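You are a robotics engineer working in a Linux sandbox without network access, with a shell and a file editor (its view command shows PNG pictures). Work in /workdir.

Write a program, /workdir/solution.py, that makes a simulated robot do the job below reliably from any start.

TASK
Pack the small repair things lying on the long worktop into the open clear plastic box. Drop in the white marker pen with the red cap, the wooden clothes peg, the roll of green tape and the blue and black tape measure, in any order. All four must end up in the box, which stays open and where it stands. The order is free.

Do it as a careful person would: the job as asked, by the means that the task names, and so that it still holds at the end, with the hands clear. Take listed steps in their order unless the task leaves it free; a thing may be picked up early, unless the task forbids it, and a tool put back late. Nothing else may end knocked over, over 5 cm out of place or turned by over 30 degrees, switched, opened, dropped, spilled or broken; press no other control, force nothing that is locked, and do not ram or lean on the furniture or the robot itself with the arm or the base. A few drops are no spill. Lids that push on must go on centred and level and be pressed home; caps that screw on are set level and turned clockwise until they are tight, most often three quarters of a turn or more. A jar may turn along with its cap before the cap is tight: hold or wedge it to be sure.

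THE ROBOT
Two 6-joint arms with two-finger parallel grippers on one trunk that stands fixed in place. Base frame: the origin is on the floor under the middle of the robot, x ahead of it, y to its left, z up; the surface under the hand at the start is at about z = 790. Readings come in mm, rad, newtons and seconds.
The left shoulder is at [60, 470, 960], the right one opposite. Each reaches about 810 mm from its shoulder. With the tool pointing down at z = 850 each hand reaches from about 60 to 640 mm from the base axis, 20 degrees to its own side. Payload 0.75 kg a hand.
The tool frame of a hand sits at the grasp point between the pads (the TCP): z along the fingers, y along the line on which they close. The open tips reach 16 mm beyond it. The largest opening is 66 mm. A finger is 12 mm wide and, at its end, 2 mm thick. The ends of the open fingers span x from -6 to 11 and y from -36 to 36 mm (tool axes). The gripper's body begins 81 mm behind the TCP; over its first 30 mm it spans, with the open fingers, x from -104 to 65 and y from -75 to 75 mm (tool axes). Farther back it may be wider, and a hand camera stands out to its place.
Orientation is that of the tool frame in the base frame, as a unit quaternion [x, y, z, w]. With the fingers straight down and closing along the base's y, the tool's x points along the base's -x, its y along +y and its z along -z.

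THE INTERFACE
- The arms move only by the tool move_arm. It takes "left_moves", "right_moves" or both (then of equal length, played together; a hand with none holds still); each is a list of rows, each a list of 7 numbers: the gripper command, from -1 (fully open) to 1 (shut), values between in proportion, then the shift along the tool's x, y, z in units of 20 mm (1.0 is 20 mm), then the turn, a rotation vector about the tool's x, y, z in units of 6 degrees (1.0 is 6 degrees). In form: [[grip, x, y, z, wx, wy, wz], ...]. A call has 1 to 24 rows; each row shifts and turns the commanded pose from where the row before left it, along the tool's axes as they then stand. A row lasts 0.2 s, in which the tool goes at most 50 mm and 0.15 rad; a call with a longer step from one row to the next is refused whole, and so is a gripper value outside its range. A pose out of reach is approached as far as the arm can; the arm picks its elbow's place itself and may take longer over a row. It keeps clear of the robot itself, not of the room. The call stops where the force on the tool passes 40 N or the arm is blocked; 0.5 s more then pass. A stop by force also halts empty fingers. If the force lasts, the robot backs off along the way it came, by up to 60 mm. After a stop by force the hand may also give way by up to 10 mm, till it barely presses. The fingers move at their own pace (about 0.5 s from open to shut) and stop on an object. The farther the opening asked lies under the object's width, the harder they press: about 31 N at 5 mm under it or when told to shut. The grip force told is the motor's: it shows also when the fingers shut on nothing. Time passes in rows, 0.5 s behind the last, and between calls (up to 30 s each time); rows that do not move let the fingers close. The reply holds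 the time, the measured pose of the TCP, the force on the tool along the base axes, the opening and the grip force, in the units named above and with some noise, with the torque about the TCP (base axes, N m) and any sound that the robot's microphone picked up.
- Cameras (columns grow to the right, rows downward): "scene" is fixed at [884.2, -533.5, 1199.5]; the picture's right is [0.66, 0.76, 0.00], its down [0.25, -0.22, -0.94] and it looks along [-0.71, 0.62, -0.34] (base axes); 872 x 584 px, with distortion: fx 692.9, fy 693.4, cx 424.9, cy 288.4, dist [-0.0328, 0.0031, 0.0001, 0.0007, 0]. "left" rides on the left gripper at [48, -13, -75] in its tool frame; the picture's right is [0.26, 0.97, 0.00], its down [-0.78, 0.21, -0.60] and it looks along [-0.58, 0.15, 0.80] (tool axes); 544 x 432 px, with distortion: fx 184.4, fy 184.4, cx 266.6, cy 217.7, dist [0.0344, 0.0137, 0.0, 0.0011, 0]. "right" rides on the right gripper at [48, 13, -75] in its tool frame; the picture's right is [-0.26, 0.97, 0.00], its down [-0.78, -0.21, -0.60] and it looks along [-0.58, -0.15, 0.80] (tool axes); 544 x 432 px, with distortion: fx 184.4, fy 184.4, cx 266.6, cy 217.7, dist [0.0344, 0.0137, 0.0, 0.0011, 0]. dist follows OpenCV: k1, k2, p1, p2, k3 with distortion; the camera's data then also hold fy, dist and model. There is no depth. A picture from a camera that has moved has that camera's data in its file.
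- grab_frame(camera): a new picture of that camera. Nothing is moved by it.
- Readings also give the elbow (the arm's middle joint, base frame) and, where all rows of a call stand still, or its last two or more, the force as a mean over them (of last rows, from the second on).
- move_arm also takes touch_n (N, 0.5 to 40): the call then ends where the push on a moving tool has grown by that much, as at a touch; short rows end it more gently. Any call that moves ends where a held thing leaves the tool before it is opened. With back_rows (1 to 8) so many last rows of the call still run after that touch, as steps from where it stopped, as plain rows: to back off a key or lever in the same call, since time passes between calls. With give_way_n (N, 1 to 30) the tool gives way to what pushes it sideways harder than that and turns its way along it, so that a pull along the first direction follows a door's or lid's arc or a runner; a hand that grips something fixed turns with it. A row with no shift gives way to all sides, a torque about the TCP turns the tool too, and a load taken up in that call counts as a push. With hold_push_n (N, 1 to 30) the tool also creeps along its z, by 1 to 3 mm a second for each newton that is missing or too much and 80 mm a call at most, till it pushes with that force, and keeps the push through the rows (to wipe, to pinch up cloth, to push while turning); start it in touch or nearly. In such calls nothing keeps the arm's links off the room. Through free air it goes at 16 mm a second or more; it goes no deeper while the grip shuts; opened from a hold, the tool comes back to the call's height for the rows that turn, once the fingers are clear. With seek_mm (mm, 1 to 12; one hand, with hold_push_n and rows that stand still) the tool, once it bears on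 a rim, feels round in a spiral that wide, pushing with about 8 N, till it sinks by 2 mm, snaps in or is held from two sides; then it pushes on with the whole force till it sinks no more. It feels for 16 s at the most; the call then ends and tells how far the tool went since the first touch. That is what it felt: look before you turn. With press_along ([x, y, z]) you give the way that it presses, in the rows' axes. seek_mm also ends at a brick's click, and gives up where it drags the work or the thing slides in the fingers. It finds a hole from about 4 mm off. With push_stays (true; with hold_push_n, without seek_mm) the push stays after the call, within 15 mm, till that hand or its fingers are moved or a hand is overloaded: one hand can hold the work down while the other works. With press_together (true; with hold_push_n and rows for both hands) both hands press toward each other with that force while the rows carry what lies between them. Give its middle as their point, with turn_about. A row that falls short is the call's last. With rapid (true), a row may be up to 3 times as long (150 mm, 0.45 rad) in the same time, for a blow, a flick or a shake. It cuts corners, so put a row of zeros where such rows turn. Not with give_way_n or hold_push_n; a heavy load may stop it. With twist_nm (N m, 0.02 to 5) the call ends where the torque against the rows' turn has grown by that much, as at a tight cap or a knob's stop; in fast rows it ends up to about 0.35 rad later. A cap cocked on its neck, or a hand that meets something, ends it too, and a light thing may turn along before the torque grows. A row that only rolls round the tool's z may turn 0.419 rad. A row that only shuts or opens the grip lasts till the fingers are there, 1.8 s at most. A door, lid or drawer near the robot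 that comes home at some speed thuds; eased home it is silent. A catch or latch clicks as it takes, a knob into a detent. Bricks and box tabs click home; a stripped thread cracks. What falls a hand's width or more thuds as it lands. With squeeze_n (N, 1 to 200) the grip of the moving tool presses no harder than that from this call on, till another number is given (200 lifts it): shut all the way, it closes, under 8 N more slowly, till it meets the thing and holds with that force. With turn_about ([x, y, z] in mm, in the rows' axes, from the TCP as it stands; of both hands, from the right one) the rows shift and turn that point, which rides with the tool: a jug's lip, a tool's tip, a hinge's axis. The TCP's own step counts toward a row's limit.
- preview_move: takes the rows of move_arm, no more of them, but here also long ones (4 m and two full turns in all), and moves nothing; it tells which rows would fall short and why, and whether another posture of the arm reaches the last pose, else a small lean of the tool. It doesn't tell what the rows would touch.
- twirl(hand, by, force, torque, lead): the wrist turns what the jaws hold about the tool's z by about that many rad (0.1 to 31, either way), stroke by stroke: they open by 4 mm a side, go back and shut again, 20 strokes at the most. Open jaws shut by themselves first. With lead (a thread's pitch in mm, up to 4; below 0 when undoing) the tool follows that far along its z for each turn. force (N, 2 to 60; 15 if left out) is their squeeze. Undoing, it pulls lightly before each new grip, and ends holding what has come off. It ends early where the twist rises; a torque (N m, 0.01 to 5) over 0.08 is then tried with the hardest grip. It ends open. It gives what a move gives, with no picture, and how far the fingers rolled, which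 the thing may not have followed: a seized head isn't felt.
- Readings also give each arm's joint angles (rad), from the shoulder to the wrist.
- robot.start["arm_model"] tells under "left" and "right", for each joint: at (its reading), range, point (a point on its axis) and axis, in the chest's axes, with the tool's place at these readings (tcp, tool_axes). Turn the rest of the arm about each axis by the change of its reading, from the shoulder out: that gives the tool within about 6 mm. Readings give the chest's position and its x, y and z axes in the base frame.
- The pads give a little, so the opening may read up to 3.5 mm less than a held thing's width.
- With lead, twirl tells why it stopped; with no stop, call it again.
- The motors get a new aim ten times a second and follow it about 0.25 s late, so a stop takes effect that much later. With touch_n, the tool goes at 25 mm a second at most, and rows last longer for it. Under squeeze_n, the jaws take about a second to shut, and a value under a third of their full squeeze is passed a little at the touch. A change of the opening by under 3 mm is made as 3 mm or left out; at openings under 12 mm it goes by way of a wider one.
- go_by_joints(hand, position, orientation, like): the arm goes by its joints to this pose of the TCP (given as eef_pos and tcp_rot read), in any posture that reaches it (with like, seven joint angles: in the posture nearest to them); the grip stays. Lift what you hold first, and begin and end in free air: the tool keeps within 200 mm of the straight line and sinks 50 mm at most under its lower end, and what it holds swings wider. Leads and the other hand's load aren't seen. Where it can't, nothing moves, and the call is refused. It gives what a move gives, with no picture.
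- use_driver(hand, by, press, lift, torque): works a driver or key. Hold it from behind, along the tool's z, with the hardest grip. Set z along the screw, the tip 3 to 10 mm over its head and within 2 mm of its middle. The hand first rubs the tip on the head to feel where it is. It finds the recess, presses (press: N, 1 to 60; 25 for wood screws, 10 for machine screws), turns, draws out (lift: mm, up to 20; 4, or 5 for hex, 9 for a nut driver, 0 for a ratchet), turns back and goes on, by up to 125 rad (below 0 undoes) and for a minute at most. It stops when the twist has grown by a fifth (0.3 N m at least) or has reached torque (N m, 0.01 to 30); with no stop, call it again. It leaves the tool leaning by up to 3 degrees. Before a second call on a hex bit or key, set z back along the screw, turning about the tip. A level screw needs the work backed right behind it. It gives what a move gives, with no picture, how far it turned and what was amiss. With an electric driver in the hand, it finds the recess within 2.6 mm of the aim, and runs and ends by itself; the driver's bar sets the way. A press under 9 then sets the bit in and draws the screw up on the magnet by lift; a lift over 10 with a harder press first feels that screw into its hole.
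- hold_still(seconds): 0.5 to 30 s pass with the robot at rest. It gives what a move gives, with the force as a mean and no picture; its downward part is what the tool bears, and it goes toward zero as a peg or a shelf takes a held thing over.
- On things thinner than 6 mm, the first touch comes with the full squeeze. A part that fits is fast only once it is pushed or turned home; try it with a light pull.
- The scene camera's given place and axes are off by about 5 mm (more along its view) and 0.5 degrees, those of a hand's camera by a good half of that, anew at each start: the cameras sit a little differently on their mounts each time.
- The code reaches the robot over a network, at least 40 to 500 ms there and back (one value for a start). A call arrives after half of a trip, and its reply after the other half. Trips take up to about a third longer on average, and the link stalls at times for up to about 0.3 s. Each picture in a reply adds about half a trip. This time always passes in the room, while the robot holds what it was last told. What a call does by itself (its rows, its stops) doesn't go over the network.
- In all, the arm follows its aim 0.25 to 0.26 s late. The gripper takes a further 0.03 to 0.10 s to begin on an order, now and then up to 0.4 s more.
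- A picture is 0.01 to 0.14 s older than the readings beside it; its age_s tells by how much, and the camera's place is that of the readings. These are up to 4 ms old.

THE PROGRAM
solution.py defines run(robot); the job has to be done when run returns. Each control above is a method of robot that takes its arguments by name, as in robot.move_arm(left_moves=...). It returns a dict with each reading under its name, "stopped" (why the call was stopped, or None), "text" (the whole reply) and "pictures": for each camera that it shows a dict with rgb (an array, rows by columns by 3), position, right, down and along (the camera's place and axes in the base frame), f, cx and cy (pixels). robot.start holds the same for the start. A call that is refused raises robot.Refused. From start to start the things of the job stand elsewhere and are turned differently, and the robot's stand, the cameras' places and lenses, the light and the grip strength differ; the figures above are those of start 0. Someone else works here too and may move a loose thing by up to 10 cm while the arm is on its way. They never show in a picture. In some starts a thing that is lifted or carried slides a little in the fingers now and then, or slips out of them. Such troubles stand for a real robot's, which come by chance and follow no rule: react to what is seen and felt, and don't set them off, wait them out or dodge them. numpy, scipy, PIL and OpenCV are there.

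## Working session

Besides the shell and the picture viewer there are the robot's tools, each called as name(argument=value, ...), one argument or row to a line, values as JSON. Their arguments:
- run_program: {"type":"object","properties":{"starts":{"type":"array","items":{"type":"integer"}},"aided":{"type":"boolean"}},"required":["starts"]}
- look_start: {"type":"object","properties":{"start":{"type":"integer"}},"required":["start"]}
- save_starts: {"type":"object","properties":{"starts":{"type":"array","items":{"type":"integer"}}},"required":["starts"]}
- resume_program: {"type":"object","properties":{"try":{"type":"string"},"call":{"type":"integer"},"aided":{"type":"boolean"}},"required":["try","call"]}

Start 0 reads:
time_s: 0.0
left_eef_pos: [310.6, 171.6, 1073.1]
left_tcp_rot: [0.0, 1.0, 0.005, -0.003]
left_ft_force: [-0.3, 0.4, -0.4]
left_ft_torque: [0.03, 0.07, -0.01]
left_width: 66.1
left_grasp_force: 0.1
left_joint angles: [0.873, 0.112, 0.0, 1.388, 0.0, 1.655, 0.871]
left_elbow: [120.1, 399.1, 1251.1]
right_eef_pos: [327.1, -136.5, 1037.0]
right_tcp_rot: [-0.001, 1.0, -0.005, -0.003]
right_ft_force: [-0.6, -0.4, -0.1]
right_ft_torque: [0.05, -0.04, 0.0]
right_width: 66.1
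right_grasp_force: 0.0
right_joint angles: [0.895, 0.241, 0.0, 1.33, 0.002, 1.581, 0.894]
right_elbow: [140.9, -369.0, 1237.0]
chest position: [-0.2, 0.0, 960.0]
chest axes: [[1.0, 0.0, 0.0], [0.0, 1.0, 0.0], [0.0, 0.0, 1.0]]
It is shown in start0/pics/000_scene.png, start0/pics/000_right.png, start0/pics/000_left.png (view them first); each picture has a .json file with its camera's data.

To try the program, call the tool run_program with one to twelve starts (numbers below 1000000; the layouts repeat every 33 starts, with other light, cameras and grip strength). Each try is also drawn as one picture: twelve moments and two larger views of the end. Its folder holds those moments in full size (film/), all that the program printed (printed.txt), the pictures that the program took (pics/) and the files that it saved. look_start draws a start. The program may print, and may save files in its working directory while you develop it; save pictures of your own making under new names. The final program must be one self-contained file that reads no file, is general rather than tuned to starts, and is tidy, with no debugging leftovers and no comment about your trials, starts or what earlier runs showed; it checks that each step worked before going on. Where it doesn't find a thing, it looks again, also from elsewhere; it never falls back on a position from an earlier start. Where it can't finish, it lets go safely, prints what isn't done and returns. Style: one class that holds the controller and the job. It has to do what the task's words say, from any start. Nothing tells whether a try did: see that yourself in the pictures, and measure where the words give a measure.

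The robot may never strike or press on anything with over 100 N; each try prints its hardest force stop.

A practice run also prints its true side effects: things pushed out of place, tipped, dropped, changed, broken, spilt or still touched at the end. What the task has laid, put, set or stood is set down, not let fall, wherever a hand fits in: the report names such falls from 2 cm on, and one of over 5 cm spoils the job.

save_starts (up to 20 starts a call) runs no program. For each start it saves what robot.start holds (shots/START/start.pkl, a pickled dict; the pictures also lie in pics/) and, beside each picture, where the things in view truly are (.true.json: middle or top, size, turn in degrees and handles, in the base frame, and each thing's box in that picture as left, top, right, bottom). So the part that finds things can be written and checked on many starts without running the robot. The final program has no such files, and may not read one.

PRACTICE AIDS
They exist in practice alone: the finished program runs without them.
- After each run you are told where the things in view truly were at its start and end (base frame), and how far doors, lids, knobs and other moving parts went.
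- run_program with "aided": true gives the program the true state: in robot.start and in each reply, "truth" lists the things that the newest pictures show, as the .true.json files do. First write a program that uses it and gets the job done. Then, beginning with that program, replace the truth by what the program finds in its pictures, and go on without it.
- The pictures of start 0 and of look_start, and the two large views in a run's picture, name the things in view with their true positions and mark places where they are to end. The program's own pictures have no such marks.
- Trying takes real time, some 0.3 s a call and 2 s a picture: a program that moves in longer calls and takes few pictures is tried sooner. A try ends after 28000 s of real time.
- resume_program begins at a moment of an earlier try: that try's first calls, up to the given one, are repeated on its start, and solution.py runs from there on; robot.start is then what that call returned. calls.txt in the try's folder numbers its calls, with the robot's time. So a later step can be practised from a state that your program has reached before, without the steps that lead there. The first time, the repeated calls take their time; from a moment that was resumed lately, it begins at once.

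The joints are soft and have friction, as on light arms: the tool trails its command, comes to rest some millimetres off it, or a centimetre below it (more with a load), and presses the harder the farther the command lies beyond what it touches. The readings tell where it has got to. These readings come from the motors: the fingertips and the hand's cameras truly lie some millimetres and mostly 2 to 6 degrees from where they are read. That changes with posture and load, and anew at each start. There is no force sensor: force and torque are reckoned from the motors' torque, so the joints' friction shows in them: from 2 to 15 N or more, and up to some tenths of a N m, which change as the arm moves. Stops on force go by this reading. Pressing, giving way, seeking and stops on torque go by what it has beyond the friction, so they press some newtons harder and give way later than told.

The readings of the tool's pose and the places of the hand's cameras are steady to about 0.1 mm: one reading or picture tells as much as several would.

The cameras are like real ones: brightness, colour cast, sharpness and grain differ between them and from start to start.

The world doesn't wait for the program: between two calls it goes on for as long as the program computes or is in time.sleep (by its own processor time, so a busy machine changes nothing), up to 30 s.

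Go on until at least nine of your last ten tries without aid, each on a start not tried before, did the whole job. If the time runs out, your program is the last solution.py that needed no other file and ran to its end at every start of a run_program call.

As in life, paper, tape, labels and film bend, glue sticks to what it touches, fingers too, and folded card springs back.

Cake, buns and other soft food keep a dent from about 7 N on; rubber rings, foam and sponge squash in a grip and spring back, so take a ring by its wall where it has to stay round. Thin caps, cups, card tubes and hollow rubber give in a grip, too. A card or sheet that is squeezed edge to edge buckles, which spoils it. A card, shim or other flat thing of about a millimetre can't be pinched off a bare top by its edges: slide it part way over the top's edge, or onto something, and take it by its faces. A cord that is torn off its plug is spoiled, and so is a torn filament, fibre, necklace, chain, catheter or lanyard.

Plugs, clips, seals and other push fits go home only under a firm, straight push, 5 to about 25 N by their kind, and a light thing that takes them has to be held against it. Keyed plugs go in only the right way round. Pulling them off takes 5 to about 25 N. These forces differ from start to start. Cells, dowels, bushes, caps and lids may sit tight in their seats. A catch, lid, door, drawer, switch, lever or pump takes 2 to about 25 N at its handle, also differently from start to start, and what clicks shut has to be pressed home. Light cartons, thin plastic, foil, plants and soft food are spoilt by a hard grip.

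```bash
cd /workdir; ls -laR . | head -50; cat start0/pics/*.json; nproc; free -g; python3 -V; pip list 2>/dev/null
```

```text
.:
total 16
drwxr-xr-x  4 agent agent 4096 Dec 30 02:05 .
drwxr-xr-x 22 root  root  4096 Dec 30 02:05 ..
drwxr-xr-x  2 agent agent 4096 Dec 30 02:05 pics
drwxr-xr-x  3 agent agent 4096 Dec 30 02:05 start0

./pics:
total 8
drwxr-xr-x 2 agent agent 4096 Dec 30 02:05 .
drwxr-xr-x 4 agent agent 4096 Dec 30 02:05 ..

./start0:
total 12
drwxr-xr-x 3 agent agent 4096 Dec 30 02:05 .
drwxr-xr-x 4 agent agent 4096 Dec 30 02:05 ..
drwxr-xr-x 2 agent agent 4096 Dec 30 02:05 pics

./start0/pics:
total 1484
drwxr-xr-x 2 agent agent   4096 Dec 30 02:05 .
drwxr-xr-x 3 agent agent   4096 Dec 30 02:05 ..
-rw-r--r-- 1 agent agent    268 Jan  1  1970 000_left.json
-rw-r--r-- 1 agent agent 335633 Jan  1  1970 000_left.png
-rw-r--r-- 1 agent agent    272 Jan  1  1970 000_right.json
-rw-r--r-- 1 agent agent 336906 Jan  1  1970 000_right.png
-rw-r--r-- 1 agent agent    271 Jan  1  1970 000_scene.json
-rw-r--r-- 1 agent agent 823009 Jan  1  1970 000_scene.png
{"position": [262.2, 158.7, 1147.6], "right": [-0.2549, 0.9669, 0.0125], "down": [0.7801, 0.198, 0.5935], "along": [0.5714, 0.161, -0.8047], "f": 184.4, "cx": 266.6, "cy": 217.7, "fy": 184.4, "dist": [0.0344, 0.0137, 0.0, 0.0011, 0], "model": "radial", "age_s": 0.026}{"position": [279.0, -123.0, 1111.7], "right": [0.2553, 0.9668, -0.0087], "down": [0.7803, -0.2007, 0.5923], "along": [0.5709, -0.1581, -0.8056], "f": 184.4, "cx": 266.6, "cy": 217.7, "fy": 184.4, "dist": [0.0344, 0.0137, 0.0, 0.0011, 0], "model": "radial", "age_s": 0.04}{"position": [884.2, -533.5, 1199.5], "right": [0.6557, 0.755, 0.0], "down": [0.2544, -0.221, -0.9415], "along": [-0.7109, 0.6173, -0.337], "f": 692.9, "cx": 424.9, "cy": 288.4, "fy":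 693.4, "dist": [-0.0328, 0.0031, 0.0001, 0.0007, 0], "model": "radial", "age_s": 0.043}2
               total        used        free      shared  buff/cache   available
Mem:               3           0           3           0           0           3
Swap:              0           0           0
Python 3.13.15
```

View /workdir/start0/pics/000_scene.png

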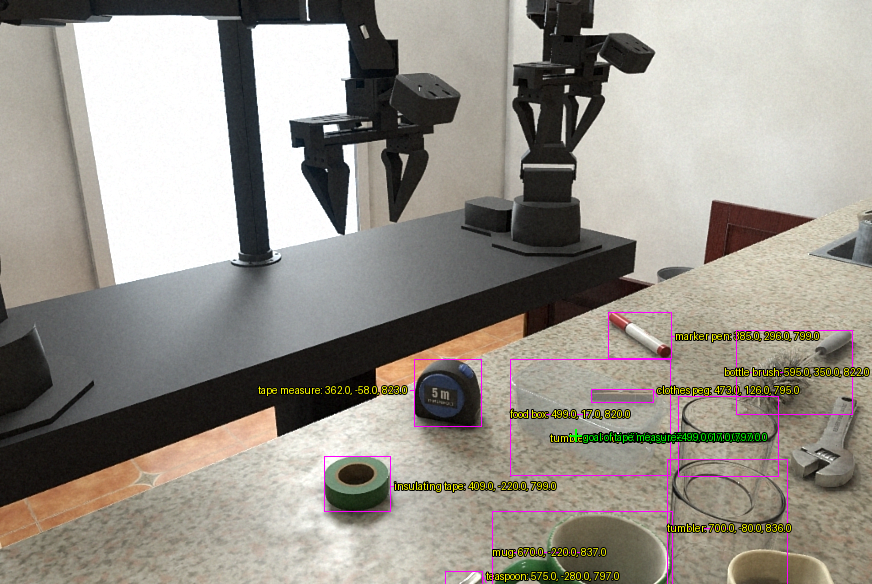

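View /workdir/start0/pics/000_right.png

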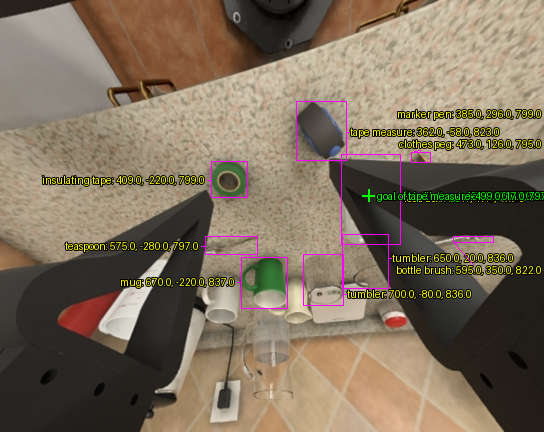

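View /workdir/start0/pics/000_left.png

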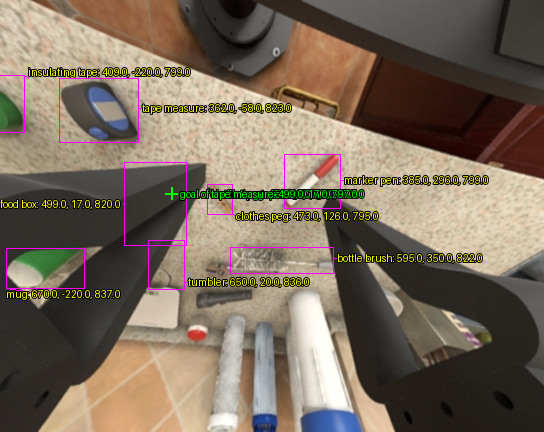

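save_starts(
  starts=[0,1,2,3,4,5,6,7,8,9,10,11,12,13,14,15,16,17,18,19],
)

```text
shots/0: start.pkl, pics/000_scene.true.json, pics/000_right.true.json, pics/000_left.true.json
shots/1: start.pkl, pics/000_scene.true.json, pics/000_right.true.json, pics/000_left.true.json
shots/2: start.pkl, pics/000_scene.true.json, pics/000_right.true.json, pics/000_left.true.json
shots/3: start.pkl, pics/000_scene.true.json, pics/000_right.true.json, pics/000_left.true.json
shots/4: start.pkl, pics/000_scene.true.json, pics/000_right.true.json, pics/000_left.true.json
shots/5: start.pkl, pics/000_scene.true.json, pics/000_right.true.json, pics/000_left.true.json
shots/6: start.pkl, pics/000_scene.true.json, pics/000_right.true.json, pics/000_left.true.json
shots/7: start.pkl, pics/000_scene.true.json, pics/000_right.true.json, pics/000_left.true.json
shots/8: start.pkl, pics/000_scene.true.json, pics/000_right.true.json, pics/000_left.true.json
shots/9: start.pkl, pics/000_scene.true.json, pics/000_right.true.json, pics/000_left.true.json
shots/10: start.pkl, pics/000_scene.true.json, pics/000_right.true.json, pics/000_left.true.json
shots/11: start.pkl, pics/000_scene.true.json, pics/000_right.true.json, pics/000_left.true.json
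shots/12: start.pkl, pics/000_scene.true.json, pics/000_right.true.json, pics/000_left.true.json
shots/13: start.pkl, pics/000_scene.true.json, pics/000_right.true.json, pics/000_left.true.json
shots/14: start.pkl, pics/000_scene.true.json, pics/000_right.true.json, pics/000_left.true.json
shots/15: start.pkl, pics/000_scene.true.json, pics/000_right.true.json, pics/000_left.true.json
shots/16: start.pkl, pics/000_scene.true.json, pics/000_right.true.json, pics/000_left.true.json
shots/17: start.pkl, pics/000_scene.true.json, pics/000_right.true.json, pics/000_left.true.json
shots/18: start.pkl, pics/000_scene.true.json, pics/000_right.true.json, pics/000_left.true.json
shots/19: start.pkl, pics/000_scene.true.json, pics/000_right.true.json, pics/000_left.true.json
```

save_starts(
  starts=[20,21,22,23,24,25,26,27,28,29,30,31,32,33,34,35,36,37,38,39],
)

```text
shots/20: start.pkl, pics/000_scene.true.json, pics/000_right.true.json, pics/000_left.true.json
shots/21: start.pkl, pics/000_scene.true.json, pics/000_right.true.json, pics/000_left.true.json
shots/22: start.pkl, pics/000_scene.true.json, pics/000_right.true.json, pics/000_left.true.json
shots/23: start.pkl, pics/000_scene.true.json, pics/000_right.true.json, pics/000_left.true.json
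shots/24: start.pkl, pics/000_scene.true.json, pics/000_right.true.json, pics/000_left.true.json
shots/25: start.pkl, pics/000_scene.true.json, pics/000_right.true.json, pics/000_left.true.json
shots/26: start.pkl, pics/000_scene.true.json, pics/000_right.true.json, pics/000_left.true.json
shots/27: start.pkl, pics/000_scene.true.json, pics/000_right.true.json, pics/000_left.true.json
shots/28: start.pkl, pics/000_scene.true.json, pics/000_right.true.json, pics/000_left.true.json
shots/29: start.pkl, pics/000_scene.true.json, pics/000_right.true.json, pics/000_left.true.json
shots/30: start.pkl, pics/000_scene.true.json, pics/000_right.true.json, pics/000_left.true.json
shots/31: start.pkl, pics/000_scene.true.json, pics/000_right.true.json, pics/000_left.true.json
shots/32: start.pkl, pics/000_scene.true.json, pics/000_right.true.json, pics/000_left.true.json
shots/33: start.pkl, pics/000_scene.true.json, pics/000_right.true.json, pics/000_left.true.json
shots/34: start.pkl, pics/000_scene.true.json, pics/000_right.true.json, pics/000_left.true.json
shots/35: start.pkl, pics/000_scene.true.json, pics/000_right.true.json, pics/000_left.true.json
shots/36: start.pkl, pics/000_scene.true.json, pics/000_right.true.json, pics/000_left.true.json
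shots/37: start.pkl, pics/000_scene.true.json, pics/000_right.true.json, pics/000_left.true.json
shots/38: start.pkl, pics/000_scene.true.json, pics/000_right.true.json, pics/000_left.true.json
shots/39: start.pkl, pics/000_scene.true.json, pics/000_right.true.json, pics/000_left.true.json
```

```bash
cd /workdir; ls shots/0 shots/0/pics; cat shots/0/pics/000_scene.true.json; echo; cat shots/0/pics/000_left.true.json; python3 -c "
import pickle
d=pickle.load(open('shots/0/start.pkl','rb'))
for k,v in d.items():
    if k=='pictures':
        for c,p in v.items(): print(c,{kk:(vv if kk!='rgb' else vv.shape) for kk,vv in p.items()})
    else: print(k,v)
"
```

```text
shots/0:
pics
start.pkl

shots/0/pics:
000_left.json
000_left.png
000_left.true.json
000_right.json
000_right.png
000_right.true.json
000_scene.json
000_scene.png
000_scene.true.json
{"time_s": 0.0, "things": [{"name": "marker pen", "centre": [385.0, 296.0, 799.0], "size": [135.0, 20.0, 18.0], "yaw": 156.0, "tilt": 0, "foot_top_z": [790.0, 808.0], "box": [608, 312, 671, 358]}, {"name": "food box", "centre": [499.0, 17.0, 820.0], "size": [162.0, 90.0, 61.0], "yaw": 5.0, "tilt": 0, "foot_top_z": [790.0, 851.0], "box": [510, 359, 670, 475]}, {"name": "clothes peg", "centre": [473.0, 126.0, 795.0], "size": [72.0, 12.0, 10.0], "yaw": 45.0, "tilt": 0, "foot_top_z": [790.0, 800.0], "box": [591, 389, 653, 402]}, {"name": "insulating tape", "centre": [409.0, -220.0, 799.0], "size": [62.0, 62.0, 19.0], "yaw": 147.0, "tilt": 0, "foot_top_z": [790.0, 809.0], "box": [324, 456, 390, 511]}, {"name": "tape measure", "centre": [362.0, -58.0, 823.0], "size": [72.0, 32.0, 67.0], "yaw": 29.0, "tilt": 1, "foot_top_z": [790.0, 857.0], "box": [414, 359, 481, 426]}, {"name": "teaspoon", "centre": [575.0, -280.0, 797.0], "size": [140.0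, 29.0, 14.0], "yaw": -85.0, "tilt": 0, "foot_top_z": [790.0, 804.0], "handles": [[573.0, -261.0, 797.0]], "box": [445, 571, 482, 594]}, {"name": "mug", "centre": [670.0, -220.0, 837.0], "size": [116.0, 78.0, 95.0], "yaw": -130.0, "tilt": 0, "foot_top_z": [790.0, 885.0], "handles": [[636.0, -261.0, 845.0]], "box": [492, 511, 672, 594]}, {"name": "tumbler", "centre": [650.0, 20.0, 836.0], "size": [80.0, 78.0, 92.0], "yaw": -90.0, "tilt": 0, "foot_top_z": [790.0, 882.0], "box": [678, 396, 778, 476]}, {"name": "tumbler", "centre": [700.0, -80.0, 836.0], "size": [80.0, 78.0, 92.0], "yaw": -90.0, "tilt": 0, "foot_top_z": [790.0, 882.0], "box": [667, 459, 787, 593]}, {"name": "bottle brush", "centre": [595.0, 350.0, 822.0], "size": [328.0, 58.0, 65.0], "yaw": -86.0, "tilt": 0, "foot_top_z": [790.0, 855.0], "handles": [[590.0, 462.0, 803.0]], "box": [736, 330, 852, 414]}]}
{"time_s": 0.0, "things": [{"name": "marker pen", "centre": [385.0, 296.0, 799.0], "size": [135.0, 20.0, 18.0], "yaw": 156.0, "tilt": 0, "foot_top_z": [790.0, 808.0], "box": [284, 154, 340, 208]}, {"name": "food box", "centre": [499.0, 17.0, 820.0], "size": [162.0, 90.0, 61.0], "yaw": 5.0, "tilt": 0, "foot_top_z": [790.0, 851.0], "box": [124, 162, 186, 245]}, {"name": "clothes peg", "centre": [473.0, 126.0, 795.0], "size": [72.0, 12.0, 10.0], "yaw": 45.0, "tilt": 0, "foot_top_z": [790.0, 800.0], "box": [207, 184, 232, 214]}, {"name": "insulating tape", "centre": [409.0, -220.0, 799.0], "size": [62.0, 62.0, 19.0], "yaw": 147.0, "tilt": 0, "foot_top_z": [790.0, 809.0], "box": [-42, 75, 24, 132]}, {"name": "tape measure", "centre": [362.0, -58.0, 823.0], "size": [72.0, 32.0, 67.0], "yaw": 29.0, "tilt": 1, "foot_top_z": [790.0, 857.0], "box": [59, 78, 138, 142]}, {"name": "teaspoon", "centre": [575.0, -280.0, 797.0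], "size": [140.0, 29.0, 14.0], "yaw": -85.0, "tilt": 0, "foot_top_z": [790.0, 804.0], "handles": [[573.0, -261.0, 797.0]]}, {"name": "mug", "centre": [670.0, -220.0, 837.0], "size": [116.0, 78.0, 95.0], "yaw": -130.0, "tilt": 0, "foot_top_z": [790.0, 885.0], "handles": [[636.0, -261.0, 845.0]], "box": [6, 248, 84, 288]}, {"name": "tumbler", "centre": [650.0, 20.0, 836.0], "size": [80.0, 78.0, 92.0], "yaw": -90.0, "tilt": 0, "foot_top_z": [790.0, 882.0], "box": [148, 240, 184, 289]}, {"name": "tumbler", "centre": [700.0, -80.0, 836.0], "size": [80.0, 78.0, 92.0], "yaw": -90.0, "tilt": 0, "foot_top_z": [790.0, 882.0]}, {"name": "bottle brush", "centre": [595.0, 350.0, 822.0], "size": [328.0, 58.0, 65.0], "yaw": -86.0, "tilt": 0, "foot_top_z": [790.0, 855.0], "handles": [[590.0, 462.0, 803.0]], "box": [230, 247, 333, 273]}]}stopped None
text time_s: 0.0
left_eef_pos: [310.6, 171.6, 1073.1]
left_tcp_rot: [0.0, 1.0, 0.005, -0.003]
left_ft_force: [-0.3, 0.4, -0.4]
left_ft_torque: [0.03, 0.07, -0.01]
left_width: 66.1
left_grasp_force: 0.1
left_joint angles: [0.873, 0.112, 0.0, 1.388, 0.0, 1.655, 0.871]
left_elbow: [120.1, 399.1, 1251.1]
right_eef_pos: [327.1, -136.5, 1037.0]
right_tcp_rot: [-0.001, 1.0, -0.005, -0.003]
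right_ft_force: [-0.6, -0.4, -0.1]
right_ft_torque: [0.05, -0.04, 0.0]
right_width: 66.1
right_grasp_force: 0.0
right_joint angles: [0.895, 0.241, 0.0, 1.33, 0.002, 1.581, 0.894]
right_elbow: [140.9, -369.0, 1237.0]
chest position: [-0.2, 0.0, 960.0]
chest axes: [[1.0, 0.0, 0.0], [0.0, 1.0, 0.0], [0.0, 0.0, 1.0]]
time_s 0.0
left_eef_pos [310.6, 171.6, 1073.1]
left_tcp_rot [0.0, 1.0, 0.005, -0.003]
left_ft_force [-0.3, 0.4, -0.4]
left_ft_torque [0.03, 0.07, -0.01]
left_width 66.1
left_grasp_force 0.1
left_joint angles [0.873, 0.112, 0.0, 1.388, 0.0, 1.655, 0.871]
left_elbow [120.1, 399.1, 1251.1]
right_eef_pos [327.1, -136.5, 1037.0]
right_tcp_rot [-0.001, 1.0, -0.005, -0.003]
right_ft_force [-0.6, -0.4, -0.1]
right_ft_torque [0.05, -0.04, 0.0]
right_width 66.1
right_grasp_force 0.0
right_joint angles [0.895, 0.241, 0.0, 1.33, 0.002, 1.581, 0.894]
right_elbow [140.9, -369.0, 1237.0]
chest position [-0.2, 0.0, 960.0]
chest axes [[1.0, 0.0, 0.0], [0.0, 1.0, 0.0], [0.0, 0.0, 1.0]]
scene {'position': array([ 884.2, -533.5, 1199.5]), 'right': array([0.6557, 0.755 , 0.    ]), 'down': array([ 0.2544, -0.221 , -0.9415]), 'along': array([-0.7109,  0.6173, -0.337 ]), 'f': 692.9, 'cx': 424.9, 'cy': 288.4, 'fy': 693.4, 'dist': array([-0.0328,  0.0031,  0.0001,  0.0007,  0.    ]), 'model': 'radial', 'age_s': 0.043, 'rgb': (584, 872, 3)}
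right {'position': array([ 279. , -123. , 1111.7]), 'right': array([ 0.2553,  0.9668, -0.0087]), 'down': array([ 0.7803, -0.2007,  0.5923]), 'along': array([ 0.5709, -0.1581, -0.8056]), 'f': 184.4, 'cx': 266.6, 'cy': 217.7, 'fy': 184.4, 'dist': array([0.0344, 0.0137, 0.    , 0.0011, 0.    ]), 'model': 'radial', 'age_s': 0.04, 'rgb': (432, 544, 3)}
left {'position': array([ 262.2,  158.7, 1147.6]), 'right': array([-0.2549,  0.9669,  0.0125]), 'down': array([0.7801, 0.198 , 0.5935]), 'along': array([ 0.5714,  0.161 , -0.8047]), 'f': 184.4, 'cx': 266.6, 'cy': 217.7, 'fy': 184.4, 'dist': array([0.0344, 0.0137, 0.    , 0.0011, 0.    ]), 'model': 'radial', 'age_s': 0.026, 'rgb': (432, 544, 3)}
arm_model {'left': {'at': [0.87319, 0.11222, 0.0, 1.38666, -0.0007, 1.65527, 0.87179], 'range': [[-3.05433, 3.05433], [-1.81514, 1.22173], [0.0, 0.0], [0.03491, 3.10669], [-3.05433, 3.05433], [-1.8326, 2.19911], [-3.05433, 3.05433]], 'point': [[60.0, 470.0, -48.1], [60.0, 470.0, 0.0], [60.0, 470.0, 0.0], [119.6, 398.9, 291.4], [247.8, 246.0, 305.8], [311.8, 169.6, 313.0], [311.0, 170.6, 208.2]], 'axis': [[0.0, 0.0, -1.0], [0.7663, 0.6424, 0.0], [0.0, 0.0, 0.0], [0.7663, 0.6424, 0.0], [-0.6408, 0.7644, -0.0717], [0.7663, 0.6425, 0.0007], [0.0076, -0.0102, 0.9999]], 'slides': [False, False, False, False, False, False, False], 'tcp': [310.4, 171.6, 113.2], 'tool_axes': [[-1.0, 0.0005, 0.0068], [0.0006, 0.9999, 0.0102], [-0.0068, 0.0102, -0.9999]]}, 'right': {'at': [0.89518, 0.24155, 0.0, 1.33064, 0.0014, 1.58109, 0.89308], 'range': [[-3.05433, 3.05433], [-1.81514, 1.22173], [0.0, 0.0], [0.03491, 3.10669], [-3.05433, 3.05433], [-1.8326, 2.19911], [-3.05433, 3.05433]], 'point': [[60.0, -470.0, -48.0], [60.0, -470.0, 0.0], [60.0, -470.0, 0.0], [141.0, -368.9, 277.0], [266.1, -212.8, 276.8], [328.6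, -134.8, 276.6], [327.8, -135.6, 171.9]], 'axis': [[0.0, 0.0, 1.0], [-0.7803, 0.6254, 0.0], [0.0, 0.0, 0.0], [-0.7803, 0.6254, 0.0], [0.6254, 0.7803, -0.0013], [-0.7803, 0.6254, 0.0014], [-0.0083, -0.0082, -0.9999]], 'slides': [False, False, False, False, False, False, False], 'tcp': [327.1, -136.4, 76.9], 'tool_axes': [[-1.0, -0.0013, 0.0076], [-0.0014, 1.0, -0.0082], [-0.0075, -0.0082, -0.9999]]}}
```

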